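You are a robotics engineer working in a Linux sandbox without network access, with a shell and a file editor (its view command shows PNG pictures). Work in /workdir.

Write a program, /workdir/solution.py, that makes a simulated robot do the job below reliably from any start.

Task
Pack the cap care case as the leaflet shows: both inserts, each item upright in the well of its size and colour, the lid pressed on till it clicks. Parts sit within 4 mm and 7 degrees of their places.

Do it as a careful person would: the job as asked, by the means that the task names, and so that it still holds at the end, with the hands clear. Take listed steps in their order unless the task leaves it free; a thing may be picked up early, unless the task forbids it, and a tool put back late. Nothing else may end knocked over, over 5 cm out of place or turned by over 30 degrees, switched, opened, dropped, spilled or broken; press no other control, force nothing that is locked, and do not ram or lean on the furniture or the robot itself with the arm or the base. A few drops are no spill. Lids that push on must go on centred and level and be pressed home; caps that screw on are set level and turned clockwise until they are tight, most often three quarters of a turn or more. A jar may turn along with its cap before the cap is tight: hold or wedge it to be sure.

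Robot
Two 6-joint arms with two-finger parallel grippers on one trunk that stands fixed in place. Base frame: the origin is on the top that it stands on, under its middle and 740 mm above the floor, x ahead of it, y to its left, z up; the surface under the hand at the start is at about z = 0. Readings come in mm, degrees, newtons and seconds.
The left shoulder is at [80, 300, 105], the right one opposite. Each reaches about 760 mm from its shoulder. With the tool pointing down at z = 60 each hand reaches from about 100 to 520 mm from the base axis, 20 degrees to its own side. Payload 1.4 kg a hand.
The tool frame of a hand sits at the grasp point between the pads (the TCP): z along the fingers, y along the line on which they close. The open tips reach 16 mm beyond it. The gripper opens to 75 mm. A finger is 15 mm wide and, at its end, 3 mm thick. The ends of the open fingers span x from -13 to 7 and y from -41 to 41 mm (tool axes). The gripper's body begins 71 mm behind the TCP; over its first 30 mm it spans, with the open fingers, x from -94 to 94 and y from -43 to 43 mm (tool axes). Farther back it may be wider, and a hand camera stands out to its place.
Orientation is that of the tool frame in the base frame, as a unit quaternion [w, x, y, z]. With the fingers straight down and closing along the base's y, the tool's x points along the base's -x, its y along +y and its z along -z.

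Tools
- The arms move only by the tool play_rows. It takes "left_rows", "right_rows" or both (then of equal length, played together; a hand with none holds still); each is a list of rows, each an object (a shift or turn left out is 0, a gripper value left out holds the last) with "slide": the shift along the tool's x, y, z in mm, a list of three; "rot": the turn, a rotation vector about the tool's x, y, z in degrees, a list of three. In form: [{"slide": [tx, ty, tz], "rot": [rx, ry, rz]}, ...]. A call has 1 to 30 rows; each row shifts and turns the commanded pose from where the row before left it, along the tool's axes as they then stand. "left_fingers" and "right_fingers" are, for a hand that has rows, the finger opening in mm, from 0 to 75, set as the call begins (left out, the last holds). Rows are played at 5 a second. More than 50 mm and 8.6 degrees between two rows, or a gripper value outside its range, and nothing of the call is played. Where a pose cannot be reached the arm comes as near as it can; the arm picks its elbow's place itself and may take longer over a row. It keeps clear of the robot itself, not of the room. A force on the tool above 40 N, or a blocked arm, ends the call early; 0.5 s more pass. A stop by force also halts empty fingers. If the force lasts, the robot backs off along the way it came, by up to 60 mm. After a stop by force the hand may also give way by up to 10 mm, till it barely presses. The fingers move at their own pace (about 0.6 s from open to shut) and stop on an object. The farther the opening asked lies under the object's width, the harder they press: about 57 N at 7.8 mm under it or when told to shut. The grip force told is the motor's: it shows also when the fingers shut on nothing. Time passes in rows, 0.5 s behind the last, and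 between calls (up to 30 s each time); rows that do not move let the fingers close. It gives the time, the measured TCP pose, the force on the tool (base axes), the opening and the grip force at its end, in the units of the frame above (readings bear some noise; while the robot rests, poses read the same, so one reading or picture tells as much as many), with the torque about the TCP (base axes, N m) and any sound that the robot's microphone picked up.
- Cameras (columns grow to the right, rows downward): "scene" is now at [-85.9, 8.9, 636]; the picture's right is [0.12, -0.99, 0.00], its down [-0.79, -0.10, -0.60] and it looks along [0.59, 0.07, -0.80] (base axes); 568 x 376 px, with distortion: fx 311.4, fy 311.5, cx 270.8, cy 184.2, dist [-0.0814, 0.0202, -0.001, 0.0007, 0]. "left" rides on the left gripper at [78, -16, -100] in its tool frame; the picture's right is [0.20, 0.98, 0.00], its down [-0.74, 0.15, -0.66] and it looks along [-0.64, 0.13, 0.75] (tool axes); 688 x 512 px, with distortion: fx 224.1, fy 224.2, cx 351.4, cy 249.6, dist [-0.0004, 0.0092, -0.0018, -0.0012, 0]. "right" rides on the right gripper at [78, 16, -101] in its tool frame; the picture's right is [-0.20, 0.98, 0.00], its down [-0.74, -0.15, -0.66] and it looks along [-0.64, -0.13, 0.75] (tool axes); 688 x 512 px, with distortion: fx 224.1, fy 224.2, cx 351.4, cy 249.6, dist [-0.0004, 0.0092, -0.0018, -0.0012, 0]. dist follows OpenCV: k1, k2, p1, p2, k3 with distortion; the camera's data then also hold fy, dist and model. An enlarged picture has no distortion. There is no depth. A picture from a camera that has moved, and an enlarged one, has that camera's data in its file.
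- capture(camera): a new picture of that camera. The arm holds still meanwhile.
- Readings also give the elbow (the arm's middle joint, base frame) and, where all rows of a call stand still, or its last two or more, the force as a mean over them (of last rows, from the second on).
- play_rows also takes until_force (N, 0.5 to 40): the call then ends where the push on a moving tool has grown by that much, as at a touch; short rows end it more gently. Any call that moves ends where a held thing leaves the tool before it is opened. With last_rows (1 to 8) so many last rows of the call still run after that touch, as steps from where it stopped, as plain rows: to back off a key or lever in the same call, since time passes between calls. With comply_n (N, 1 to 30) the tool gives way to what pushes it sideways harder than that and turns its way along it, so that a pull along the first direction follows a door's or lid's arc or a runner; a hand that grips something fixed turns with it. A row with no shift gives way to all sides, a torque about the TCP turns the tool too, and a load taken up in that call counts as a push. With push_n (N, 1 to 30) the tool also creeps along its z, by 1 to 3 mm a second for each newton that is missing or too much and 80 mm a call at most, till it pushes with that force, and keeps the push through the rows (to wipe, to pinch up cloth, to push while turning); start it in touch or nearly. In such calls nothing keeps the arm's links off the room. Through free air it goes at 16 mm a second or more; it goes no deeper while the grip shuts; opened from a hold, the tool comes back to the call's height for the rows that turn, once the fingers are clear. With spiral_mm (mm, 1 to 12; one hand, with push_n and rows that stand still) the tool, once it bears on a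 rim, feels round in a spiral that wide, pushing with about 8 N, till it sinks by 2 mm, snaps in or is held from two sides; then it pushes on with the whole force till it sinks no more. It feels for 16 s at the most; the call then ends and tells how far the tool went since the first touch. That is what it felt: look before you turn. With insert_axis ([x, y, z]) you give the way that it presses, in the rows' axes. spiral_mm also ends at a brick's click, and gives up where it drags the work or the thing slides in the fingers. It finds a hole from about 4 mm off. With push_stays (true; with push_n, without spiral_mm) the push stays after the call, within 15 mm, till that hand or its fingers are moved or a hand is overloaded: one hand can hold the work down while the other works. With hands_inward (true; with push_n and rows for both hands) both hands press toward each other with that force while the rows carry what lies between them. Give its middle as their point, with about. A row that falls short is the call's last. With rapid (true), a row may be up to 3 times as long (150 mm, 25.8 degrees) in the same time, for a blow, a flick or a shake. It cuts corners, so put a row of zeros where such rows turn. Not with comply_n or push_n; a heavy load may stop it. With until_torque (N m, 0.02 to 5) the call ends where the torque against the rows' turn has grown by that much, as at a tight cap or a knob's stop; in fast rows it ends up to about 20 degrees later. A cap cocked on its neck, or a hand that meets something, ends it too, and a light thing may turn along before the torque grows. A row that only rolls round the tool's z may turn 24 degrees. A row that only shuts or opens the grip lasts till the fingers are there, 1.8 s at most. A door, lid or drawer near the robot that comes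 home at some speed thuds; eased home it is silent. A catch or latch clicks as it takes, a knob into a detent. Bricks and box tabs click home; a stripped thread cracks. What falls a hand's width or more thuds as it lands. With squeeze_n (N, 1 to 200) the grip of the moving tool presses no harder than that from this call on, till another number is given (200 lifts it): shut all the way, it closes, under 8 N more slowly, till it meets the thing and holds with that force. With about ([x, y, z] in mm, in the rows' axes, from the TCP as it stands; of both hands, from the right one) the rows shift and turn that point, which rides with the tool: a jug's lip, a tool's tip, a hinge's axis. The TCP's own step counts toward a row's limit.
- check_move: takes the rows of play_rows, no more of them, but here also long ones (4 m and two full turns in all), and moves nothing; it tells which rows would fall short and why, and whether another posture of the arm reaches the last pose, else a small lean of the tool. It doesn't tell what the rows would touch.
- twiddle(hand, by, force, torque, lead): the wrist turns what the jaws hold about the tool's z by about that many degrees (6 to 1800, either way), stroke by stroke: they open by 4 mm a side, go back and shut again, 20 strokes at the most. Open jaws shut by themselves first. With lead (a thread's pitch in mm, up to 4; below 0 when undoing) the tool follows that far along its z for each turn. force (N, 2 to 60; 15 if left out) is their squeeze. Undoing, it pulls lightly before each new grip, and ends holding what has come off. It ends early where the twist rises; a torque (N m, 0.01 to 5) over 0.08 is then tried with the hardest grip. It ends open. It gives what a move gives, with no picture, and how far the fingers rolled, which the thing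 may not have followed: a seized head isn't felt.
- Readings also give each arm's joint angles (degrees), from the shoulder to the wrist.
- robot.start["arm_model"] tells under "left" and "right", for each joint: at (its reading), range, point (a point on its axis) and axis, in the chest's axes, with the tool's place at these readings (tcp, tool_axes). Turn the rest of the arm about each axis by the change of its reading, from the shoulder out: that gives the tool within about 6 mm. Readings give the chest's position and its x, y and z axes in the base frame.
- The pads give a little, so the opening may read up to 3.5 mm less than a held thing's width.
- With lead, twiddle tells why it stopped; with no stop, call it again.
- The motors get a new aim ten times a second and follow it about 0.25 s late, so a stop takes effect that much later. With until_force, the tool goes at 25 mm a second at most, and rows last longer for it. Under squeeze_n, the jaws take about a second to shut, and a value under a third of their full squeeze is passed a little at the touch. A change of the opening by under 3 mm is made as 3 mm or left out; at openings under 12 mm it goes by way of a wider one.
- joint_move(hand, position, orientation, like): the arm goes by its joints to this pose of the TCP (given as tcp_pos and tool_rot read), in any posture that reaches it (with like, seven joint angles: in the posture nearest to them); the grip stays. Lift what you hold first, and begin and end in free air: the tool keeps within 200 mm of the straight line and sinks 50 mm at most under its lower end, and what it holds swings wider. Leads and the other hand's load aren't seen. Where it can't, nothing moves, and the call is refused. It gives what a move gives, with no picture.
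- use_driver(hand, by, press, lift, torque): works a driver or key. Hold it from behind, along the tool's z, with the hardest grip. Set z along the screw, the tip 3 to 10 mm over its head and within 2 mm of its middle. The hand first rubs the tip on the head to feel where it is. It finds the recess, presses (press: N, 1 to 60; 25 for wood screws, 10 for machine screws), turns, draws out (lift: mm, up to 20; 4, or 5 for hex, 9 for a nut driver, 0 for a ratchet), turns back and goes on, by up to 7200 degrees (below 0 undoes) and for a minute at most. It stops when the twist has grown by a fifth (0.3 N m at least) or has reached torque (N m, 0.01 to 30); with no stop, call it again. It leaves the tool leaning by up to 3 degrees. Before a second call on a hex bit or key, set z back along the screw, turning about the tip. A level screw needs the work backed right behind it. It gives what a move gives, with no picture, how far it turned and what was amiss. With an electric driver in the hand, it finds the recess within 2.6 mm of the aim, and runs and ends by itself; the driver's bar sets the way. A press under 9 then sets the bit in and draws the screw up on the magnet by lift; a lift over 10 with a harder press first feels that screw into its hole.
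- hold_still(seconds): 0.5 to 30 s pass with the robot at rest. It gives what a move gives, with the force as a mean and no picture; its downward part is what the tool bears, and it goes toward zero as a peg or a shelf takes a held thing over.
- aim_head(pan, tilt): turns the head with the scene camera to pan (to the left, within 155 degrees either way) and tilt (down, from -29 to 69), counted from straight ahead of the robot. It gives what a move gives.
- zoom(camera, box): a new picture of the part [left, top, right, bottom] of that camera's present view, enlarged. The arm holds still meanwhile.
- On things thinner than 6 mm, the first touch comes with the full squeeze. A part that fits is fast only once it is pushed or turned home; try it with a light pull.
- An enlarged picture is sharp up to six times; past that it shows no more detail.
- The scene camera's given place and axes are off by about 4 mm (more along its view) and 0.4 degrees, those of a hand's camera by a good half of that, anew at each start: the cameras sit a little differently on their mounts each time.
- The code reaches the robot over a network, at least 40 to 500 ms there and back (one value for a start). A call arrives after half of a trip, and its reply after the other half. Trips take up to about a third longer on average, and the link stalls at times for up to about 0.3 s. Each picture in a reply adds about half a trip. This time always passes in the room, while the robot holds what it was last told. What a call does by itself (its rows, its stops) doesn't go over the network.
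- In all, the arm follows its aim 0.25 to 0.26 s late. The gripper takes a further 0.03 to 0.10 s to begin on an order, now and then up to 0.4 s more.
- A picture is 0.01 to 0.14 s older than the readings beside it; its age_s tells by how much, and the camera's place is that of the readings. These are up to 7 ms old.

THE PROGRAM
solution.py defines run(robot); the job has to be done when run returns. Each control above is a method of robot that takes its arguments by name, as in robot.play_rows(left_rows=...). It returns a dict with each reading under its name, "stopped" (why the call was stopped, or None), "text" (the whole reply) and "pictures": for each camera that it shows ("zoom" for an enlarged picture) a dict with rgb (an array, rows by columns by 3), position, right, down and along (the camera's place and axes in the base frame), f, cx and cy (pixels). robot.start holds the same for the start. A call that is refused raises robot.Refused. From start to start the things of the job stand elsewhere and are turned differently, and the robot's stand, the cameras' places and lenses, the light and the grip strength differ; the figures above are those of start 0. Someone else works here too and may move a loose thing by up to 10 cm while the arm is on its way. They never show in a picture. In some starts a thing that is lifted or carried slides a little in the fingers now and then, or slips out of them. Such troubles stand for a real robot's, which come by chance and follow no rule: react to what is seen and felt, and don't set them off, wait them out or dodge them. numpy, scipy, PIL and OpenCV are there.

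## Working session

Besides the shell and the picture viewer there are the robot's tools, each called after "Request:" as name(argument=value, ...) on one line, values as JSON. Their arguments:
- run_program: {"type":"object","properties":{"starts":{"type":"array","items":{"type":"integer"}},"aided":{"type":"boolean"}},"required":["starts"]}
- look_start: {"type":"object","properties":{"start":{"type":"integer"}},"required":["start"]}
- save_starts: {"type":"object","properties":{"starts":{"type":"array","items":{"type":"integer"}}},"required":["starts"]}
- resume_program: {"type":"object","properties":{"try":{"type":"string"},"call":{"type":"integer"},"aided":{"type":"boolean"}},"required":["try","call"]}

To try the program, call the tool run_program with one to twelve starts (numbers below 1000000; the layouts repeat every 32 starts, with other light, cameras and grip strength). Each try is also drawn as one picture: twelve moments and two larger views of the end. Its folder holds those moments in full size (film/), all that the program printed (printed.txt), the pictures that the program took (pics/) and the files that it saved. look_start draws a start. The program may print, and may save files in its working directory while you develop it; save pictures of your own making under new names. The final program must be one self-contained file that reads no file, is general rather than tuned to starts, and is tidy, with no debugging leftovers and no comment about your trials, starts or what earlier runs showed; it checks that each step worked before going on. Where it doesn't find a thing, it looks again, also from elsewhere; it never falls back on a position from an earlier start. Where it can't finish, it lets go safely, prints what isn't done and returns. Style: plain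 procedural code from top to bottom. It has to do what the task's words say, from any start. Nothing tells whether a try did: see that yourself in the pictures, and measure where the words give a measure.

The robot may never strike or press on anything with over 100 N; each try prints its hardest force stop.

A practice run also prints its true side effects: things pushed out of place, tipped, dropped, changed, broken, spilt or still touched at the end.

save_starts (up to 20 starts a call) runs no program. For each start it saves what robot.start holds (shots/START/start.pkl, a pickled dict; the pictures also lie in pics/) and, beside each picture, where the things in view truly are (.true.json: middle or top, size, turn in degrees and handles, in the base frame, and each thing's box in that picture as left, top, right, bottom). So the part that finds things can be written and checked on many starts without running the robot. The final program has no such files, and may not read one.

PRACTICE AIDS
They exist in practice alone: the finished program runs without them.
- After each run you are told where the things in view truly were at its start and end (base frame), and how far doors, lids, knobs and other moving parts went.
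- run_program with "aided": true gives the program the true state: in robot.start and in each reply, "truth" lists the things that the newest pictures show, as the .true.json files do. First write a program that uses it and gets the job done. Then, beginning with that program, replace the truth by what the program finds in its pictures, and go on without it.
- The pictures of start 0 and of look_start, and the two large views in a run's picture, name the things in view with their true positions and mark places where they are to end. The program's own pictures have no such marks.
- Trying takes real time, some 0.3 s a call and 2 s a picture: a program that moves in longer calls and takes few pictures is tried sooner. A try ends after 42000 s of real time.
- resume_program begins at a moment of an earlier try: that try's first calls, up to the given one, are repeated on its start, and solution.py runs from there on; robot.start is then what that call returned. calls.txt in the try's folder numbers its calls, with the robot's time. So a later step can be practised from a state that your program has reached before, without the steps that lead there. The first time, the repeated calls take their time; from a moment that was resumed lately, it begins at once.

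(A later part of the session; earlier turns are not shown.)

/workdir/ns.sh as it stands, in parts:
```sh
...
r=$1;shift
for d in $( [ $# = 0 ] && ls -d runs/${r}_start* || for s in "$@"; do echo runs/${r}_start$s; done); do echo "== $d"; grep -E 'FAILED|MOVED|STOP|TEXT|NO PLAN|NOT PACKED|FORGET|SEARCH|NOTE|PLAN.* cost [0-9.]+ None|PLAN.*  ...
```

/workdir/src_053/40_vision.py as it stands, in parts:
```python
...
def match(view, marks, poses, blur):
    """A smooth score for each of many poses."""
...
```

```bash
cd /workdir && sed -E 's/\.0([],) ])/\1/g; s/ +/ /g; s/None//g' runs/054_start170/notes.txt | awk -F'[][]' '$2>=51 && $2<=152' | grep -v 'check ' | cut -c1-190 | head -60; cat src/65_plan.py
```

```text
[51] snap
[51] PLAN green insert right tilt 50 lean 0 w 32 cost 10.6 care case [74.5 -0. 6. ] 2s ([546, -335, 21], -83, 0) [ 545.8 -334.6 0.1]
[54] doubt 8.5
[58] glide err [ 0.8 -0.9 -1.7 0. -0.2 -0.4]
[60] glide err [ 2.6 -1. 0.3 -0. -0.1 -0.2]
[62] glide err [ 3.8 -1.3 3.2 0.3 0. -0.5]
[63] take 31.3 ([546, -335, 38], -83, 0) [ 1.6 -0.1 0.8 0. -0.2 -0.2]
[63] doubt 4.2
[66] CHECK FAILED right care case 0.00/0.1 0.00/0.1 [0. 0. 0. 0. 0. 0.] cam 0.0
[70] CHECK FAILED right care case 0.00/0 0.00/0 [0. 0. 0. 0. 0. 0.] cam 0.0
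[73] glide to 31 [-1.4 2.3 42.9 0.5 1.1 -0.3] -> [ 1.3 0.7 26. 0.4 0.6 0.1] [1, 1.1, -0.6]
[74] CHECK FAILED right care case 0.00/0 0.00/0 [0. 0. 0. 0. 0. 0.] cam 0.0
[77] glide to 31 [ 1.1 1.4 26.2 0.4 0.7 0.1] -> [ 0.7 -1. 29.5 -0.1 -0.3 -0.1] [6.6, 9.1, -0.6]
[78] CHECK FAILED right care case 0.00/0 0.00/0 [0. 0. 0. 0. 0. 0.] cam 0.0
[81] glide to 31 [ 2.4 1.5 28.8 0. -0.2 0.3] -> [ 0.8 0.4 31.7 0.1 -0.4 0.1] [1.7, 3, -0.6]
[82] CHECK FAILED right care case 0.00/0 0.00/0 [0. 0. 0. 0. 0. 0.] cam 0.0
[85] glide to 31 [ 1.4 1.5 31.6 0.1 -0.2 0.1] -> [-0.3 -1.9 36.8 -0.2 -0.3 0.1] [0.7, 1.7, -0.2]
[86] CHECK FAILED right care case 0.00/0.1 0.00/0.1 [0. 0. 0. 0. 0. 0.] cam 0.0
[89] glide to 20 [ 0.5 -0.7 37. -0.2 -0.3 0.2] -> [ 1.3 -4.3 26.6 -1. -0.9 0.2] [2.4, 2.6, 1.2]
[90] glide to 20 [ 1.3 -4.3 26.6 -1. -0.9 0.2] -> [ 2.6 -3. 25.7 -1.2 -0.8 0.4] [0.6, -0.2, 1.5]
[91] glide to 33 [ 2.6 -3. 25.7 -1.2 -0.8 0.4] -> [-4.6 3.1 20.9 1.6 1.3 -0.5] [1.5, 2.3, -0.7]
[92] CHECK FAILED right care case 0.00/0.1 0.00/0.1 [0. 0. 0. 0. 0. 0.] cam 0.0
[95] glide to 31 [-4.6 3.6 21.5 1.6 1.4 -0.4] -> [-1.2 2.8 26.4 1.1 0.6 -0.2] [1.8, 1.2, 1]
[96] CHECK FAILED right care case 0.00/0 0.00/0.1 [0. 0. 0. 0. 0. 0.] cam 0.0
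[99] glide to 31 [-1.9 2.5 27. 1. 0.6 -0.3] -> [-0.6 -1.3 29.8 -0.3 -0.1 -0.3] [1.2, -0.2, -2]
[100] CHECK FAILED right care case 0.00/0 0.00/0 [0. 0. 0. 0. 0. 0.] cam 0.0
[103] glide to 31 [-0.3 -0.9 30.3 -0.3 -0. -0.2] -> [ 0.1 -1.4 34.3 -0.1 -0.1 -0.1] [1.4, 1.6, -0.4]
[104] CHECK FAILED right care case 0.00/0 0.00/0 [0. 0. 0. 0. 0. 0.] cam 0.0
[107] glide to 20 [-0.1 -0.9 34.4 -0.2 0. -0.2] -> [ 2. -3.4 26.8 -1.1 -0.9 0.2] [3.7, 2.7, 1.2]
[108] glide to 20 [ 2. -3.4 26.8 -1.1 -0.9 0.2] -> [ 0.9 -3.7 25.6 -1. -0.6 0.1] [-6.6, -8.1, -0.8]
[109] glide to 33 [ 0.9 -3.7 25.6 -1. -0.6 0.1] -> [-1.9 3.2 22.9 1.4 0.9 -0.3] [6, 7, 0.9]
[110] CHECK FAILED right care case 0.00/0.1 0.00/0.1 [0. 0. 0. 0. 0. 0.] cam 0.0
[113] glide to 31 [-1.2 4. 22.5 1.3 0.9 -0.2] -> [-1.1 2.3 27.1 1. 0.5 0. ] [2, 3.4, -0.4]
[114] CHECK FAILED right care case 0.00/0 0.00/0 [0. 0. 0. 0. 0. 0.] cam 0.0
[117] glide to 31 [-0.3 3.7 27.1 1. 0.6 0.1] -> [ 1. 2.2 28.1 0.3 0.2 0.3] [8.6, 9, 0.6]
[118] CHECK FAILED right care case 0.00/0 0.00/0 [0. 0. 0. 0. 0. 0.] cam 0.0
[121] glide to 31 [-0.1 2. 27.1 0.3 0.3 0.1] -> [-0.7 -0.8 32.6 0. 0.1 0.2] [-4.2, -5, -2.8]
[122] CHECK FAILED right care case 0.00/0 0.00/0 [0. 0. 0. 0. 0. 0.] cam 0.0
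[125] glide to 20 [ 0.4 0.4 33.3 -0.1 0.1 0.2] -> [-0.2 0.7 23.7 0.1 -0.4 0.1] [2.4, 2.9, 0.4]
[126] glide to 20 [-0.2 0.7 23.7 0.1 -0.4 0.1] -> [-0.1 0.8 22.9 0.2 -0.4 -0.1] [-0.3, -0.4, 1.9]
[127] glide to 33 [-0.1 0.8 22.9 0.2 -0.4 -0.1] -> [ 0.2 -1.8 29. -0.1 0. -0.1] [0.6, 0.9, -0.8]
[128] CHECK FAILED right care case 0.00/0 0.00/0 [0. 0. 0. 0. 0. 0.] cam 0.0
[131] glide to 31 [ 0.7 -1. 29.3 -0.2 0.2 -0.1] -> [ 0.9 -1.6 28.2 -0.2 0.1 -0.1] [2.3, 2.9, 0.6]
[132] CHECK FAILED right care case 0.00/0 0.00/0 [0. 0. 0. 0. 0. 0.] cam 0.0
[135] glide to 31 [ 0.9 -1.3 28.2 -0.3 0.1 -0.1] -> [-1.1 0.4 30.8 0.2 0.4 0. ] [-1.9, -3.3, -1.8]
[136] CHECK FAILED right care case 0.00/0.1 0.00/0.1 [0. 0. 0. 0. 0. 0.] cam 0.0
[139] glide to 31 [-1. 0.8 31.5 0.1 0.4 0.1] -> [ 0. -1.3 30.2 -0.1 -0.2 -0.2] [0.1, 0.8, -1.7]
[140] CHECK FAILED right care case 0.00/0 0.00/0 [0. 0. 0. 0. 0. 0.] cam 0.0
[143] glide to 20 [-0. 0.1 29.1 -0.1 -0.1 -0. ] -> [ 1.6 -3.8 26. -0.9 -0.9 0.2] [0.7, 1.8, 1.4]
[144] glide to 20 [ 1.6 -3.8 26. -0.9 -0.9 0.2] -> [ 1.1 -2.4 26.2 -0.7 -0.6 0.2] [4.2, 5.2, 0.6]
[145] glide to 33 [ 1.1 -2.4 26.2 -0.7 -0.6 0.2] -> [-3.1 4. 24.2 1.6 1.1 -0.1] [1, 0.2, 0]
[145] PUT FAILED ([361, 221, 49], 103, 2) [357.7 219.2 30.2]
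[145] NO PLAN green insert ([361, 221, 49], 103, 2) [357.7 219.2 30.2]
[145] NOTE let_go ['green insert']
[145] NO PLAN green insert ([361, 221, 49], 103, 2) [357.7 219.2 30.2]
[145] NO PLAN green insert ([361, 221, 49], 103, 2) [357.7 219.2 30.2]
[145] NO PLAN green insert ([361, 221, 49], 103, 2) [357.7 219.2 30.2]
[146] STOP stopped in row 5 (right hand): the force on the tool changed by as much as was asked; the commanded pose now l
[146] glide err [-10.5 -0.5 -5.8 0.2 -0.4 -0.3]
[148] glide err [-4.5 -0.2 -2.2 0.4 -0.6 -0.5]
# ---------------------------------------------------------------- choosing grips

TILTS = (-38, -30, -22, -12, 0, 8, 16, 24, 31, 38, 44, 50)
STEEP_TILTS = (-120, -105, -90, -72, -55, -48, -41, -35, 44, 50, 55, 61, 75, 90, 105, 120)
LEANS = (0, -8, 8, -16, 16, -23, 23, -30, 30)
GAPE, SLIM, RELEASE = 16.0, 9.0, 7.0  # by how much the fingers open wider than a thing
NEVER = 1e3


def turns_of(name):
    """The turns that leave a thing alike, as a column."""
    return standing(0, 0, np.arange(0, 360, SHAPES[name]['period'] or 15))[:, None]


def grips_of(name):
    """Tool poses in a thing's axes, by turn and by kind; each kind's width and cost.

    The tool tilts about the line on which the fingers close. On a handle it may also lean across it, to reach farther.
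    """
    shape = SHAPES[name]
    if name in BAYS:
        holds = [(yaw, INSERT_TOP, 12, lean, 0.0) for yaw in (90, 270) for lean in LEANS]
        holds += [(yaw, INSERT_TOP, 32, 0, 1.5) for yaw in (0, 180)]
    elif name == 'case lid':
        holds = [(0, LID_TOP, 24, lean, 0.0) for lean in LEANS]
    elif shape['b']:
        holds = [(yaw, INSERT_TOP + up, 2 * shape[side], 0, cost + up / 6) for up in (0, 5)
                 for yaw, side, cost in ((90, 'a', 0.0), (0, 'b', 3.5 if name == 'felt brush' else 0.8))]
    elif ITEMS[name][6] == 'bottle':
        holds = [(0, 30, 30, 0, 0.0), (0, 55, 20.6, 0, 1.2)]
    else:
        holds = [(0, max(INSERT_TOP, shape['height'] - 32) + up, 2 * shape['a'], 0, up / 6) for up in (0, 5)]
    poses, widths, costs = [], [], []
    for (yaw, level, width, lean, cost), tilt in itertools.product(holds, TILTS):
        turn = grip_turn(0, tilt)
        height = level + 3.5 + (width / 2 + 6.5) * abs(np.sin(np.radians(lean)))
        tips = pose(height * UP, spin(2, yaw) @ spin(0, lean))
        poses.append(tips @ pose(-(FINGER_POINTS @ turn[2]).min() * UP, turn))
        widths.append(width)
        costs.append(cost + ((tilt - 5) / 35) ** 2 + lean ** 2 / 130)
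    return SimpleNamespace(poses=turns_of(name) @ np.array(poses), widths=np.array(widths), costs=np.array(costs))


def fallen_grips(name):
    """Like grips_of, for a thing on its side: steep ones, with the fingertips past its middle and off the table."""
    shape = SHAPES[name]
    sides = [(0, shape['a'], shape['b'] or shape['a'])] + [(90, shape['b'], shape['a'])] * bool(shape['b'])
    levels = shape['height'] / 2, shape['height'] - 10
    poses, widths, costs = [], [], []
    for (yaw, half, across), tilt, level, depth in itertools.product(sides, STEEP_TILTS, levels, (1, 0.55)):
        turn, side = grip_turn(0, tilt), np.sign(tilt)
        tips = FINGER_POINTS[FINGER_POINTS[:, 2] > 0] @ turn.T
        place = side * (depth * min(half - 1.5, 12) - (side * tips[:, 0]).max()), 0, level - (turn @ [-1, 0, 10])[2]
        poses.append(standing(0, 0, yaw) @ pose(place, turn))
        widths.append(20.6 if 'bottle' in name and level > 60 else 2 * across)
        costs.append(3.0 * (abs(tilt) > 62) + 4 * (1 - depth))
    return SimpleNamespace(poses=turns_of(name) @ np.array(poses), widths=np.array(widths), costs=np.array(costs))


def aloft(job, hand, name, tool, grip, rise):
    """The pose of a tool with a thing in its grip, raised so far.

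    Where the wrist can't bend for that, the thing hangs aslant. A leaning grip is drawn up and in, so it may swing.
    """
    shape, frame = SHAPES[name], tool @ inverse(grip)
    foot = list(itertools.product((-shape['a'], shape['a']), (-shape['b'], shape['b']), [0]))
    ease = np.clip(1.6 * (joints_for(job, hand, lifted(tool, rise))[..., 3:4] - 80), 0, 18)
    axis = unit(np.cross(tool[..., :3, 3] - arm_base(hand), UP))
    held = pose(frame[..., :3, 3]) @ nudge(np.concatenate([0 * axis, ease * axis], -1)) @ pose(rot=frame[..., :3, :3])
    dip = carry(frame, foot)[..., 2].min(-1) - carry(held, foot)[..., 2].min(-1)
    swing = 0.7 * shape['b'] * np.abs(grip[..., 2, 1:2]) * (UP + np.cross(axis, UP))
    return pose((rise + dip)[..., None] * UP + swing) @ held @ grip


def backed_off(name, tool, share=1.0):
    """The tool drawn up, square to the line on which the fingers close, till they are clear of the thing."""
    across = tool[..., :3, 1]
    length = 58 if 'bottle' in name else 40 if name in ITEMS else 33
    return pose(share * length * unit(UP - across * across[..., 2:])) @ tool


def rise_of(name, frame, solids):
    """How far a thing has to go straight up from this pose to be free of what stands round it."""
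    body, rises = body_balls(name), np.array([22.0, 33, 43, 55, 67, 79, 97])
    gaps = gaps_of(carry(pose(np.outer(rises, UP)) @ frame, body[:, :3]), body[:, 3], solids, 11.5)
    return rises[np.argmax(gaps - rises / 200)]


def strain(job, hand, name, tools):
    """The joint angles at tool poses and on the way back from them, and how awkward these are."""
    joints = joints_for(job, hand, np.array([backed_off(name, tools, share) for share in (0, 0.5, 1)]))
    spare = workable(hand, joints)
    costs = (np.maximum(20 - spare[:2], 0) ** 2).mean(0) / 60
    costs += (joints[0, ..., 5] / 110) ** 2 + ((joints[0, ..., 4] - 90) / 50) ** 2
    return joints, np.where(spare.min(0) > 2, costs, NEVER)


def station(job, hand, name, grips, frame, gape, kinds=True):
    """What it costs to take a thing, or to let it go, at this pose: for each kind of grip, at its best turn."""
    solids = obstacles(job, hand, [name])
    itself = [bounded(moved_planes(frame, planes)) for planes in SHAPES[name]['solids']]
    rise, tools = rise_of(name, frame, solids), frame @ grips.poses
    joints, costs = strain(job, hand, name, tools)
    joints = np.concatenate([joints, [joints_for(job, hand, aloft(job, hand, name, tools, grips.poses, rise))]])
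    costs += np.maximum(WELL_BENT - elbow_at(job, hand, joints).min(0), 0) ** 2 / 60
    if gape == RELEASE:
        costs += (np.maximum(150 - lean_of(tools), 0) / 10) ** 2 + 75 * tools[..., 2, 1] ** 2
    costs = np.where(kinds & (workable(hand, joints[-1]) > 2), costs, NEVER)
    for width in set(grips.widths):
        for stage in range(4):
            pick = (costs < NEVER) & (grips.widths == width)
            if pick.any():
                balls = hand_balls(hand, width + gape * (stage < 3))
                gaps = clearance(job, hand, joints[stage, pick], balls, solids + itself * (stage < 3))
                costs[pick] += NEVER * (gaps < 1)
        pick = (costs < NEVER) & (grips.widths == width)
        if pick.any():
            balls = hand_balls(hand, width + gape)
            room = clearance(job, hand, joints_for(job, hand, lifted(tools[pick], 6)), balls, solids)
            elbow_room = body_gap(job, hand, joints[:, pick], balls).min(0)
            costs[pick] += np.maximum(9.5 - room, 0) / 3 + np.maximum(16 - elbow_room, 0) / 2
    costs += 2.5 * sum(np.abs(joints[0] - failed).max(-1) < 12 for arm, failed in job.mishaps if arm == hand) ** 2
    best = costs.argmin(0), np.arange(len(grips.widths))
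    return SimpleNamespace(hand=hand, frame=frame, rise=rise, gape=gape, costs=costs[best], grips=grips.poses[best],
                           at=joints[0][best], above=joints[-1][best])


def place_of(name):
    """What a thing is to end on, and its pose there."""
    if name in ITEMS:
        return ITEMS[name][0], standing(*ITEMS[name][1:3])
    return 'care case', standing(BAYS[name], 0, 0, CASE_FLOOR) if name in BAYS else standing(0, 0, 0, LID_SEAT)


def best_leg(job, name, grips, pairs, parent):
    """The cheapest way to carry a thing between a pair of stations for which a route is found."""
    options = [(grips.costs[kind] + take.costs[kind] + put.costs[kind], kind, take, put)
               for take, put in pairs for kind in range(len(grips.costs))]
    routes = 0
    for cost, kind, take, put in sorted(options, key=lambda option: option[0])[:20]:
        if cost >= NEVER or routes == 3:
            break
        hand, grip, width = take.hand, take.grips[kind], grips.widths[kind]
        balls, solids = loaded_balls(hand, width, name, grip), obstacles(job, hand, [name])
        ends = np.array([take.above[kind], put.above[kind]])
        if clearance(job, hand, ends[int(job.parents[name] == hand):], balls, solids).min() < 2:
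            continue
        routes += 1
        if route(job, hand, *ends, balls, solids) is not None:
            target = inverse(where(job, parent)) @ put.frame @ put.grips[kind] @ inverse(grip)
            return SimpleNamespace(name=name, hand=hand, grip=grip, width=width, gape=take.gape, lift=take.rise,
                                   rise=put.rise, parent=parent, target=target, cost=cost,
                                   start=take.at[kind], end=put.at[kind])
    return None


def stopovers(job, name, rest):
    """Poses where a thing may rest so for a while, the room round each, and what it then rides on."""
    shape, grid = SHAPES[name], table_grid(5)
    points = grid.reshape(-1, 3) + 8 * UP
    free = cv2.resize(job.bare, grid.shape[1::-1]).ravel() > -0.5
    case = moved_planes(where(job, 'care case'), box_planes((-154, -99, 0), (154, 99, CASE_TOP)))
    for planes in STAND + TURRETS + job.walls + solids_of(job, set(job.frames) - {name}) + [case]:
        free &= (planes[:, :3] @ points.T - planes[:, 3:]).max(0) > 0
    distance = 5 * cv2.distanceTransform(np.uint8(free.reshape(grid.shape[:2])), cv2.DIST_L2, 5) - 3
    x, y, _ = grid[::4, ::4][distance[::4, ::4] > min(shape['a'], shape['b'] or shape['a'])].T
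    yaws = np.arange(0, (shape['period'] or 1) if lean_of(rest) < 45 else 360, 15 if name in LARGE else 30)
    frames = standing(x[:, None], y[:, None], yaws).reshape(-1, 4, 4) @ rest
    frames = frames[np.minimum(*[norm(frames[:, :2, 3] - arm_base(hand)[:2]) for hand in HANDS]) < 560]
    sizes = itertools.product((1, 0.6, 0.2), [0]) if name in LARGE else itertools.product([1], (0, shape['height']))
    outline = np.vstack([contour(shape['a'] * part, shape['b'] * part, 12)[0] + height * UP for part, height in sizes])
    room = probe(distance, (carry(frames, outline) - grid[0, 0])[..., 1::-1] / 5).min(-1)
    frames, room = frames[room > 8], np.minimum(room[room > 8], 60)
    bays = [standing(x, 0, turn, CASE_FLOOR) for insert, x in BAYS.items() for turn in (0, 180)
            if name in BAYS and insert not in job.packed]
    frames = np.concatenate([frames, where(job, 'care case') @ np.reshape(bays, (-1, 4, 4))])
    return frames, np.r_[room, [8] * len(bays)], [None] * len(room) + ['care case'] * len(bays)


def hope_of(job, name, grips, ends, frames):
    """A quick guess at the cost of a leg between one of some stations and each of many poses."""
    hope = np.full(len(frames), NEVER)
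    for end in ends:
        kinds = np.argsort(end.costs + grips.costs)[:min(10, (end.costs < NEVER).sum())]
        near = norm(frames[:, :2, 3] - arm_base(end.hand)[:2]) < 600
        if len(kinds) and near.any():
            tools = frames[near, None, None] @ grips.poses[::1 + len(grips.poses) // 12, kinds]
            costs = strain(job, end.hand, name, tools)[1].min(1)
            hope[near] = np.minimum(hope[near], (costs + end.costs[kinds] + grips.costs[kinds]).min(1))
    return hope


def relay(job, name, grips, takes, rest, later, puts, least):
    """The best leg to a stopover, counting the leg on to the puts in a later grip; None unless it costs under least."""
    frames, room, parents = stopovers(job, name, rest)
    chosen = np.flatnonzero((np.random.default_rng(0).random(len(frames)) * len(frames) < 2500) | (room == 8))
    frames, room, best = frames[chosen], room[chosen], None
    hope = hope_of(job, name, grips, takes, frames) + hope_of(job, name, later, puts, frames) + 20 / room
    for _ in range(25):
        if not len(hope) or hope.min() >= least:
            break
        index = np.argmin(hope)
        frame, parent = frames[index], parents[chosen[index]]
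        apart = frames - frame
        hope[(norm(apart[:, :3, 3]) < 45) & (norm(apart[:, :3, :3]).max(-1) < 0.35)] = NEVER
        again = [station(job, put.hand, name, later, frame, GAPE, put.costs < NEVER).costs + put.costs for put in puts]
        onward = 20 / room[index] + (np.array(again) + later.costs).min()
        if onward < least:
            gape = RELEASE if parent else GAPE
            pairs = [(take, station(job, take.hand, name, grips, frame, gape, take.costs < NEVER)) for take in takes]
            leg = best_leg(job, name, grips, pairs, parent)
            if leg and leg.cost + onward < least:
                best, least = leg, leg.cost + onward - 1.5
    return best


def plan(job, name, onward=True):
    """The next leg of a thing's way to its place: straight there if it can be, else to where it can be taken anew.

    A thing that can't go on so, or isn't to, is put where it is easy to take, if it is held or lies on its side.
    """
    usual, frame, holder, best = grips_of(name), where(job, name), job.parents[name], None
    rests = rests_of(name)
    rest = rests[0] if lean_of(frame) < 60 else max(rests, key=lambda rest: abs(rest[2, :2] @ frame[2, :2]))
    grips = later = usual if rest is rests[0] else fallen_grips(name)
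    if holder in HANDS:
        grip = inverse(frame) @ true_tool(job, holder)
        grips = SimpleNamespace(poses=turns_of(name) @ grip, widths=np.array([job.openings[holder] + 1]),
                                costs=np.zeros(1))
        takes = [SimpleNamespace(hand=holder, rise=0, gape=0, costs=np.zeros(1), grips=[grip],
                                 at=[None], above=[job.joints[holder]])]
    else:
        for gape in (GAPE, SLIM):
            takes = [station(job, hand, name, grips, frame, gape) for hand in HANDS]
            if min(take.costs.min() for take in takes) < 6:
                break
    if onward:
        parent, local = place_of(name)
        place = where(job, parent) @ local
        pairs = [(take, station(job, take.hand, name, grips, place, RELEASE)) for take in takes]
        best = best_leg(job, name, grips, pairs, parent)
        if not best or best.cost > 6:
            puts = [station(job, hand, name, usual, place, RELEASE) for hand in HANDS]
            least = best.cost - 1 - 10 * (name in PENS) if best else NEVER
            best = relay(job, name, grips, takes, rests[0], usual, puts, least) or best
    if not best and (holder in HANDS or rest is not rests[0]):
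        anywhere = [SimpleNamespace(hand=hand, costs=NEVER * (later.costs > 2)) for hand in HANDS]
        best = relay(job, name, grips, takes, rest, later, anywhere, NEVER)
    return best
```

```bash
cd /workdir; sed -E 's/\.0([],) ])/\1/g; s/ +/ /g; s/None//g' runs/054_start151/notes.txt | awk -F'[][]' '$2<=100' | grep -v 'check ' | cut -c1-190 | tail -40
```

```text
[53] snap
[53] PLAN green insert right tilt 24 lean 0 w 12 cost 0.5 care case [-74.5 0. 6. ] 1s ([539, -451, 21], 91, 0) [ 538.2 -451.5 0.1]
[56] doubt 7.8
[60] glide err [-0.3 1. -1.3 -0. 0.2 -0. ]
[62] glide err [ 0.6 0.6 0.9 0. 0.1 -0.2]
[64] glide err [ 5.4 1.5 5.1 -0.4 1. 0.2]
[65] take 11.5 ([536, -450, 36], 91, 1) [ 0.9 0.3 1. -0. 0.2 -0.1]
[65] doubt 3.5
[74] glide to 31 [-1. 3. 42.2 0.8 0.1 0.1] -> [ 1.4 -2.3 31.5 -0.1 -0.1 0.1] [0.7, 0.1, -0.9]
[78] glide to 31 [ 0.6 -1.3 32.1 0. 0.1 0.1] -> [ 0.7 -1.5 29.6 -0.1 -0.2 -0. ] [0.6, 1, -0.1]
[82] glide to 31 [ 7.8 -2.5 29.7 -0.1 -0.1 0.2] -> [-0.5 -0.1 31.1 -0.3 -0.1 -0.1] [-0.7, -0.6, -0.2]
[86] glide to 20 [-0.4 0.1 31.2 -0.2 0.5 -0. ] -> [-0.2 -0.1 18.9 0.1 -0.1 -0.1] [-0.5, 0.6, -0.4]
[87] glide to 15 [-0.2 -0.1 18.9 0.1 -0.1 -0.1] -> [-0.5 0.1 15.5 0.2 -0.3 -0.2] [0.6, 0.5, -0.8]
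[88] glide to -1 [-0.5 0.1 15.5 0.2 -0.3 -0.2] -> [-3.2 -1.9 10.7 -0.9 0.8 0. ] [-0.6, -0.5, 6.2]
[89] glide to -1 [-3.2 -1.9 10.7 -0.9 0.8 0. ] -> [-3.2 -2.2 8.6 -1.2 1.5 0.1] [-1.8, -2.2, 12.5]
[90] glide to 33 [-3.2 -2.2 8.6 -1.2 1.5 0.1] -> [ 1.5 -1.9 16.1 0.9 -1.2 0.2] [-0.5, -0.5, 2.9]
[94] glide to 31 [ 1. -0.5 16.6 2.2 -0. -0.1] -> [ 2.7 3.4 27.1 1. -1.5 -0.2] [-0.3, 1.5, 0.8]
[98] glide to 31 [ 4.2 3.3 27.1 1. -1.2 0. ] -> [ 0.7 0.5 28.4 0.2 -0.5 -0.1] [-1.4, -1.4, -2.5]
```

```bash
cd /workdir && cat src/10_base.py src/20_shapes.py
```

```text
"""Pack the cap care case: inserts, jars, bottles, rolls and blocks, pens, lid.

Lengths are in mm and angles in degrees; a pose is a 4x4 matrix in the base frame.
"""
import itertools
from types import SimpleNamespace

import cv2
import numpy as np
from scipy.sparse.csgraph import dijkstra
from scipy.spatial import ConvexHull
from scipy.spatial.transform import Rotation

# ---------------------------------------------------------------- poses


def spin(axis, angle):
    """Rotation matrices about axis 0, 1 or 2; the angle may be an array."""
    angle = np.radians(angle)
    i, j = (axis + 1) % 3, (axis + 2) % 3
    rot = np.zeros(np.shape(angle) + (3, 3))
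    rot[..., axis, axis] = 1
    rot[..., i, i] = rot[..., j, j] = np.cos(angle)
    rot[..., j, i] = np.sin(angle)
    rot[..., i, j] = -np.sin(angle)
    return rot


def pose(place=(0, 0, 0), rot=np.eye(3)):
    place, rot = np.asarray(place, float), np.asarray(rot, float)
    out = np.zeros(np.broadcast_shapes(place.shape[:-1], rot.shape[:-2]) + (4, 4))
    out[..., :3, :3] = rot
    out[..., :3, 3] = place
    out[..., 3, 3] = 1
    return out


def standing(x, y, yaw=0.0, z=0.0):
    return pose(np.stack(np.broadcast_arrays(x, y, z), -1), spin(2, yaw))


def inverse(frame):
    rot = np.swapaxes(frame[..., :3, :3], -1, -2)
    return pose(-(rot @ frame[..., :3, 3:])[..., 0], rot)


def carry(frame, points):
    """Points (n by 3) taken through one pose or through each of many."""
    return np.asarray(points, float) @ np.swapaxes(frame[..., :3, :3], -1, -2) + frame[..., None, :3, 3]


def nudge(step):
    """The pose of a shift and a rotation vector (six numbers)."""
    step = np.asarray(step, float)
    rot = Rotation.from_rotvec(step[..., 3:].reshape(-1, 3), degrees=True).as_matrix()
    return pose(step[..., :3], rot.reshape(step.shape[:-1] + (3, 3)))


def step_of(frame):
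    return np.concatenate([frame[..., :3, 3], Rotation.from_matrix(frame[..., :3, :3]).as_rotvec(degrees=True)], -1)


def adjoint(frame):
    """Turns a small step in the frame's own axes into the same step in the outer axes."""
    rot = frame[:3, :3]
    out = np.zeros((6, 6))
    out[:3, :3] = out[3:, 3:] = rot
    out[:3, 3:] = np.radians(np.cross(frame[:3, 3], rot.T).T)
    return out


def lifted(frame, height):
    return pose([0, 0, height]) @ frame


def yaw_of(frame):
    return np.degrees(np.arctan2(frame[..., 1, 0], frame[..., 0, 0]))


def lean_of(frame):
    return np.degrees(np.arccos(np.clip(frame[..., 2, 2], -1, 1)))


def wrap(angle, period=360.0):
    return (angle + period / 2) % period - period / 2


def norm(vector):
    return np.linalg.norm(vector, axis=-1)


def unit(vector):
    return vector / np.maximum(norm(vector), 1e-9)[..., None]


def box_planes(low, high):
    return np.c_[np.vstack([np.eye(3), -np.eye(3)]), np.r_[high, np.negative(low)]]


def moved_planes(frame, planes):
    normals = planes[:, :3] @ frame[:3, :3].T
    return np.c_[normals, planes[:, 3] + normals @ frame[:3, 3]]


# ---------------------------------------------------------------- what the things look like

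COLOURS = {
    'wood': (170, 135, 90), 'orange': (225, 115, 48), 'green': (88, 140, 82), 'blue': (75, 108, 170),
    'purple': (130, 80, 150), 'pink': (230, 130, 145), 'yellow': (235, 190, 58), 'teal': (52, 147, 142),
    'black': (52, 50, 48), 'red': (220, 68, 57), 'tan': (210, 170, 112), 'white': (240, 226, 203),
    'cream': (245, 220, 175), 'brown': (128, 85, 54), 'grey': (150, 145, 138), 'slate': (118, 116, 114),
    'felt': (64, 98, 67), 'navy': (62, 72, 98), 'hole': (40, 23, 11), 'dark': (36, 33, 30), 'rack': (185, 140, 85),
    'steel': (125, 130, 150), 'paper': (185, 165, 140), 'print': (72, 72, 56),
}
SIDE_LIGHT = np.array([0.6, 0.54, 0.48])
UP = np.array([0.0, 0.0, 1.0])
INSERT_TOP, CASE_FLOOR, CASE_TOP, LID_TOP, LID_SEAT, RACK_TOP = 20.0, 6.0, 32.0, 72.0, 19.0, 24.0
BAYS = {'grey insert': -74.5, 'green insert': 74.5}
RIM = 4.2

# name: insert, x and y of the well, half sizes (a radius where the second is 0), colour, form
ITEMS = {
    'balm jar': ('grey insert', 42.1, 61.1, 19, 0, 'purple', 'jar'),
    'paste jar': ('grey insert', 42.1, 0, 19, 0, 'pink', 'jar'),
    'wax jar': ('grey insert', 42.1, -61.1, 19, 0, 'yellow', 'jar'),
    'proofer bottle': ('grey insert', -42.1, 61.1, 15, 0, 'orange', 'bottle'),
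    'rinse bottle': ('grey insert', -42.1, 0, 15, 0, 'green', 'bottle'),
    'wash bottle': ('grey insert', -42.1, -61.1, 15, 0, 'blue', 'bottle'),
    'lint refill': ('green insert', 51.5, 61.1, 17, 0, 'white', 'roll'),
    'stain soap': ('green insert', 51.5, 0, 11, 23, 'cream', 'block'),
    'felt brush': ('green insert', 51.5, -61.1, 11, 23, 'brown', 'brush'),
    'sweatband tape': ('green insert', 0.3, 61.1, 20, 0, 'tan', 'roll'),
    'suede eraser': ('green insert', 0.3, -61.1, 9, 18, 'grey', 'block'),
    'teal fabric pen': ('green insert', -50.5, 68.5, 7, 0, 'teal', 'pen'),
    'purple fabric pen': ('green insert', -50.5, 22.8, 7, 0, 'purple', 'pen'),
    'black fabric pen': ('green insert', -50.5, -22.8, 7, 0, 'black', 'pen'),
    'red fabric pen': ('green insert', -50.5, -68.5, 7, 0, 'red', 'pen'),
}


def contour(a, b, spacing, inset=0.0):
    """Points and outward normals round a circle (b = 0) or a rectangle, short of its corners by inset."""
    if b == 0:
        turn = np.linspace(0, 2 * np.pi, max(16, round(2 * np.pi * round(a) / spacing)), endpoint=False)
        normals = np.stack([np.cos(turn), np.sin(turn), 0 * turn], -1)
        return a * normals, normals
    points, normals = [], []
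    for side, (out, half) in enumerate([(a, b), (b, a)] * 2):
        count = max(2, round(2 * round(half) / spacing))
        along = ((np.arange(count) + 0.5) / count * 2 - 1) * (half - inset)
        rot = spin(2, 90 * side)
        points.append(np.stack([out + 0 * along, along, 0 * along], -1) @ rot.T)
        normals.append(np.tile(rot[:, 0], (count, 1)))
    return np.vstack(points), np.vstack(normals)


def tone(colour, upward=1.0):
    """The tone of a colour on a face that looks upward by so much."""
    light = SIDE_LIGHT + (1 - SIDE_LIGHT) * np.clip(upward, 0, 1)
    return np.log(light * colour + 20)


def add_edge(shape, points, face, other, across=None, radius=0.0, colours=None, weight=1.0):
    """An edge between two faces, or a change of colour on one face in the direction across."""
    face, other = np.broadcast_to(face, points.shape), np.broadcast_to(other, points.shape)
    across = unit(face + other) if across is None else np.broadcast_to(across, points.shape)
    along = unit(np.cross(face, across))
    contrast = unit(tone(COLOURS[colours[1]]) - tone(COLOURS[colours[0]])) if colours else np.zeros(3)
    rest = np.tile([*contrast, radius, weight], (len(points), 1))
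    shape['edges'].append(np.hstack([points, along, across, face, other, rest]))


def add_spots(shape, points, normals, colour):
    shape['spots'].append(np.hstack(np.broadcast_arrays(points, normals, COLOURS[colour])))


def add_solid(shape, a, b, low, high, x=0.0, y=0.0):
    """An upright prism as the planes that bound it: a normal and an offset each."""
    sides = 16 if b == 0 else 4
    normals = np.vstack([spin(2, np.arange(sides) * 360 / sides)[:, :, 0], UP, -UP])
    reach = [a] * sides if b == 0 else [a, b, a, b]
    shape['solids'].append(np.c_[normals, normals @ [x, y, 0] + [*reach, high, -low]])


def add_part(shape, a, b, low, high, radius, spacing, foot=True, crease=0.3):
    """A cylinder or box with rounded edges; its foot is left out where it stands on another part."""
    add_solid(shape, a, b, low, high)
    points, normals = contour(a - radius, b and b - radius, spacing, 1.0)
    add_edge(shape, points + (high - radius) * UP, UP, normals, radius=radius, weight=crease)
    if foot:
        add_edge(shape, points + (low + radius) * UP, -UP, normals, radius=radius, weight=crease)
    heights = np.linspace(low + radius + 1, high - radius - 1, max(2, round((high - low) / spacing)))
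    if b == 0:
        shape['flanks'].append((a, heights))
    for sx, sy in itertools.product((-1, 1), (-1, 1)) if b else ():
        corner = np.array([sx * (a - radius), sy * (b - radius), 0])
        add_edge(shape, corner + heights[:, None] * UP, [sx, 0, 0], [0, sy, 0], radius=radius, weight=crease)


def add_band(shape, a, b, heights, colour):
    points, normals = contour(a, b, 9, 3)
    for height in heights:
        add_spots(shape, points + height * UP, normals, colour)


def add_stripe(shape, radius, height, below, above):
    points, normals = contour(radius, 0, 2.5)
    add_edge(shape, points + height * UP, normals, normals, UP, colours=(below, above))


def add_top(shape, a, b, height, colour, spacing=5):
    add_spots(shape, contour(a, b, spacing)[0] + height * UP, UP, colour)


def new_shape(a, b, height, period, patch):
    """period: the turn after which it looks the same; patch: height, half sizes and colour of its top."""
    return dict(a=a, b=b, height=height, period=period, patch=patch, edges=[], flanks=[], spots=[], solids=[], clear=0,
                shrink=1.2, middle=height / 2 * UP, extent=norm([a, b, height / 2]))


def item_shape(a, b, colour, form):
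    height = {'bottle': 77.5, 'pen': 80, 'roll': 60 if colour == 'white' else 42}.get(form, 44)
    shape = new_shape(a, b, height, 180 if b else 0, (height, a, b, colour))
    if form == 'jar':
        add_part(shape, a, 0, 0, height, 2.5, 2.5)
        add_top(shape, 13, 0, height, colour)
        add_band(shape, a, 0, (10, 36), colour)
        for level, colours in ((5.1, ('white', colour)), (27, (colour, 'white')), (30.6, ('white', colour))):
            add_stripe(shape, a, level, *colours)
    elif form == 'bottle':
        shape['patch'] = (height, 11, 0, colour)
        add_part(shape, 15.1, 0, 0, 57.7, 5, 2.5, foot=False, crease=0)
        points, normals = contour(a - 1.5, 0, 2.5)
        add_edge(shape, points + 1.5 * UP, -UP, normals, radius=1.5, weight=0)
        add_part(shape, 10.3, 0, 63, height, 1.5, 2.5, foot=False)
        add_top(shape, 6, 0, height, colour)
        add_band(shape, 11, 0, (69,), colour)
        add_band(shape, a, 0, (12, 51), colour)
        add_band(shape, a, 0, (25, 43), 'white')
        add_stripe(shape, a, 23, colour, 'white')
        add_stripe(shape, a, 49, 'white', colour)
    elif form == 'pen':
        add_part(shape, 6.9, 0, 0, height, 2, 2.0, crease=0)
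        add_top(shape, 2, 0, height, colour)
        add_band(shape, a, 0, (56, 70), colour)
        add_band(shape, a, 0, (12, 30, 40), 'white')
        add_stripe(shape, a, 46.2, 'white', colour)
    elif form == 'roll':
        shape['patch'] = (height, 9, 0, 'hole')
        add_part(shape, a, 0, 0, height, 1.4, 2.5)
        points, normals = contour(10, 0, 2.0)
        add_edge(shape, points + height * UP, UP, UP, normals, colours=('hole', colour))
        add_top(shape, 5, 0, height, 'hole')
        add_top(shape, a / 2 + 5.5, 0, height, colour, 4)
        add_band(shape, a, 0, (15, height - 12), colour)
    elif form == 'block':
        add_part(shape, a, b, 0, height, 1.5, 2.5, crease=0.5)
        add_top(shape, a / 2, b - 5, height, colour)
        add_band(shape, a, b, (12, 38), colour)
    else:
        shape['shrink'] = 2.0
        add_part(shape, a, b, 21.3, height, 6, 2.5, foot=False, crease=0)
        add_part(shape, a - 1, b - 1, 0, 21.3, 2.0, 4.0, crease=0)
        add_top(shape, a / 2, b - 6, height, colour)
        add_band(shape, a, b, (33,), colour)
        add_band(shape, a - 1, b - 1, (10,), 'dark')
    return shape


def insert_shape(name, body):
    """A slab with a handle in its middle and a coloured rim round each well."""
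    shape = new_shape(72, 92, 42, 360, (INSERT_TOP, 72, 92, body))
    add_part(shape, 72, 92, 0, INSERT_TOP, 0.0, 9.0)
    add_solid(shape, 6, 16, INSERT_TOP, 42)
    for insert, x, y, a, b, colour, _ in ITEMS.values():
        if insert != name:
            continue
        for grow, colours in ((1, ('dark', colour)), (1 + RIM, (colour, body))):
            points, normals = contour(a + grow, b and b + grow, 4.0, 1.0)
            inside = np.abs(points[:, 0] + x) < 71
            add_edge(shape, points[inside] + [x, y, INSERT_TOP], UP, UP, normals[inside], colours=colours)
        points = contour(a + 1 + RIM / 2, b and b + 1 + RIM / 2, 10)[0]
        add_spots(shape, points + [x, y, INSERT_TOP], UP, colour)
    for x, y in itertools.product((-17 if body == 'slate' else -32, -68), range(-80, 81, 16)):
        add_spots(shape, np.array([[x, y, INSERT_TOP]]), UP, body)
    return shape


def case_shape():
    """A base with a ledge for the lid, a tapering lip with a bright top, and a rib between the bays."""
    shape = new_shape(154, 99, CASE_TOP, 180, (CASE_TOP / 2, 154, 99, 'navy'))
    shape['shrink'] = 0.9
    ledge, rib = 18.5, 16.2
    for sign in (-1, 1):
        add_solid(shape, 1.5, 95.7, 0, CASE_TOP, x=sign * 149)
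        add_solid(shape, 150.5, 1.5, 0, CASE_TOP, y=sign * 94.2)
        add_solid(shape, 3.25, 99, 0, ledge, x=sign * 150.75)
        add_solid(shape, 154, 3.15, 0, ledge, y=sign * 95.85)
    add_solid(shape, 1.3, 92.6, 0, rib)
    points, normals = contour(153.8, 98.6, 7, 8)
    add_edge(shape, points, -UP, normals, weight=0)
    add_edge(shape, points + ledge * UP, UP, normals, weight=0.3)
    points, normals = contour(148.6, 93.75, 6, 5)
    taper = unit(normals + 0.65 * UP)
    add_edge(shape, points - 0.45 * normals + CASE_TOP * UP, UP, UP, normals, colours=('navy', 'steel'), weight=0.7)
    add_edge(shape, points + 0.45 * normals + CASE_TOP * UP, taper, taper, normals,
             colours=('steel', 'navy'), weight=0.7)
    add_edge(shape, points + 0.45 * normals + CASE_TOP * UP, UP, taper, weight=0)
    add_edge(shape, points + 1.9 * normals + (CASE_TOP - 2.3) * UP, taper, normals, weight=0)
    points, normals = contour(147.4, 92.6, 9, 6)
    add_edge(shape, points + CASE_FLOOR * UP, UP, UP, normals, weight=0.3)
    points, normals = contour(1.3, 90, 7)
    sides = normals[:, 0] ** 2 > 0.5
    add_edge(shape, points[sides] + rib * UP, UP, normals[sides], weight=0)
    for x in (-120, -75, -30, 30, 75, 120):
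        add_spots(shape, np.array([[x, y, CASE_FLOOR] for y in (-70, -25, 25, 70)], float), UP, 'navy')
    return shape


def lid_shape():
    """A clear box that tapers toward its top, with a handle."""
    shape = new_shape(154, 99, 94, 180, (94, 45, 12, 'navy'))
    shape['clear'], shape['shrink'] = 1, 1.6
    add_part(shape, 152.5, 97.4, 0, 71, 0.0, 6.0, foot=False, crease=0.15)
    points, normals = contour(154, 99, 6, 5)
    add_edge(shape, points, -UP, normals, weight=0)
    add_part(shape, 45, 12, LID_TOP, 94, 4.5, 2.5, crease=0)
    add_top(shape, 34, 4, 94, 'navy')
    add_band(shape, 45, 12, (86,), 'navy')
    return shape


def rack_shape():
    shape = new_shape(90, 20, RACK_TOP, 180, None)
    add_part(shape, 90, 20, 0, RACK_TOP, 0.0, 5.0, crease=1.0)
    add_top(shape, 85, 15, RACK_TOP, 'rack', 15)
    return shape


def leaflet_shape():
    """A board that leans back; its own origin lies under the dark picture at its lower right."""
    board = pose([-23.5, 100, 0], spin(1, -60))
    shape = new_shape(75, 210, 257, 360, (40, 22, 52, 'print'))
    shape['middle'] = carry(board, [[148.5, 0, 0]])[0]
    face = board[:3, 2]
    shape['solids'].append(moved_planes(board, box_planes((-3, -210, -12), (297, 210, 0))))
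    points, normals = contour(148.5, 210, 12, 4)
    low = points[:, 0] < 0
    add_edge(shape, carry(board, points[low] + [148.5, 0, 0]), face, face, normals[low] @ board[:3, :3].T, weight=0.5)
    points, normals = contour(34.2, 53.5, 5, 2)
    add_edge(shape, carry(board, points + [46.3, -101, 0]), face, face, normals @ board[:3, :3].T,
             colours=('print', 'paper'))
    for x, y in itertools.product((25, 47, 69), (-140, -115, -85, -60)):
        add_spots(shape, carry(board, [[x, y, 0]]), UP, 'print')
    for x, y in itertools.product((20, 45, 70), (-185, -25, 25, 180)):
        add_spots(shape, carry(board, [[x, y, 0]]), UP, 'paper')
    return shape


def stacked(shape):
    return {**shape, 'edges': np.vstack(shape['edges']), 'spots': np.vstack(shape['spots'])}


SHAPES = {name: stacked(shape) for name, shape in {
    **{name: item_shape(*row[3:]) for name, row in ITEMS.items()},
    'grey insert': insert_shape('grey insert', 'slate'), 'green insert': insert_shape('green insert', 'felt'),
    'care case': case_shape(), 'case lid': lid_shape(), 'pen rack': rack_shape(), 'leaflet': leaflet_shape()}.items()}
```

```bash
cd /workdir && cat > t.py <<'E'
import glob,re,collections
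import numpy as np
tot=collections.Counter()
for d in sorted(glob.glob('runs/04[27]_start*')+glob.glob('runs/054_start*')):
    try: L=open(d+'/notes.txt').read().splitlines()
    except: continue
    cur=None;out=[]
    for l in L:
        m=re.match(r'\[(\d+)\] PLAN (\S+ \S+(?: pen)?) (left|right)( held)? tilt (\S+) lean (\S+) w (\d+) cost (\S+) (\S+ \S+)',l)
        if m:
            cur=dict(n=m[1],name=m[2],tilt=m[5],w=m[7],parent=m[9],blocks=[],last=None);out.append(cur)
        m=re.match(r'\[(\d+)\] glide to (\S+) \[(.*?)\] -> \[(.*?)\]',l)
        if m and cur:
            h=float(m[2]);b=np.array(m[4].split(),float)
            if cur['last'] and h>cur['last'][0]+8 and cur['name'].endswith('insert'): cur['blocks'].append(int(cur['last'][1][2]))
            elif cur['last'] and h>cur['last'][0]+8: cur['blocks'].append(int(cur['last'][1][2]))
            cur['last']=(h,b)
        if 'PUT FAILED' in l and cur: cur['fail']=1
    for c in out:
        if not c['last'] or not (c['parent'].startswith('care') or 'insert' in c['parent']): continue
        k='insert' if 'insert' in c['name'] else 'lid' if 'lid' in c['name'] else 'item'
        tot[k,len(c['blocks'])]+=1
        if k=='insert' and c['blocks'] or len(c['blocks'])>1: print(d[5:],c['n'],c['name'],'tilt',c['tilt'],'w',c['w'],c['blocks'],'FAIL'*c.get('fail',0))
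print(sorted(tot.items()))
E
python3 t.py
```

```text
[]
```

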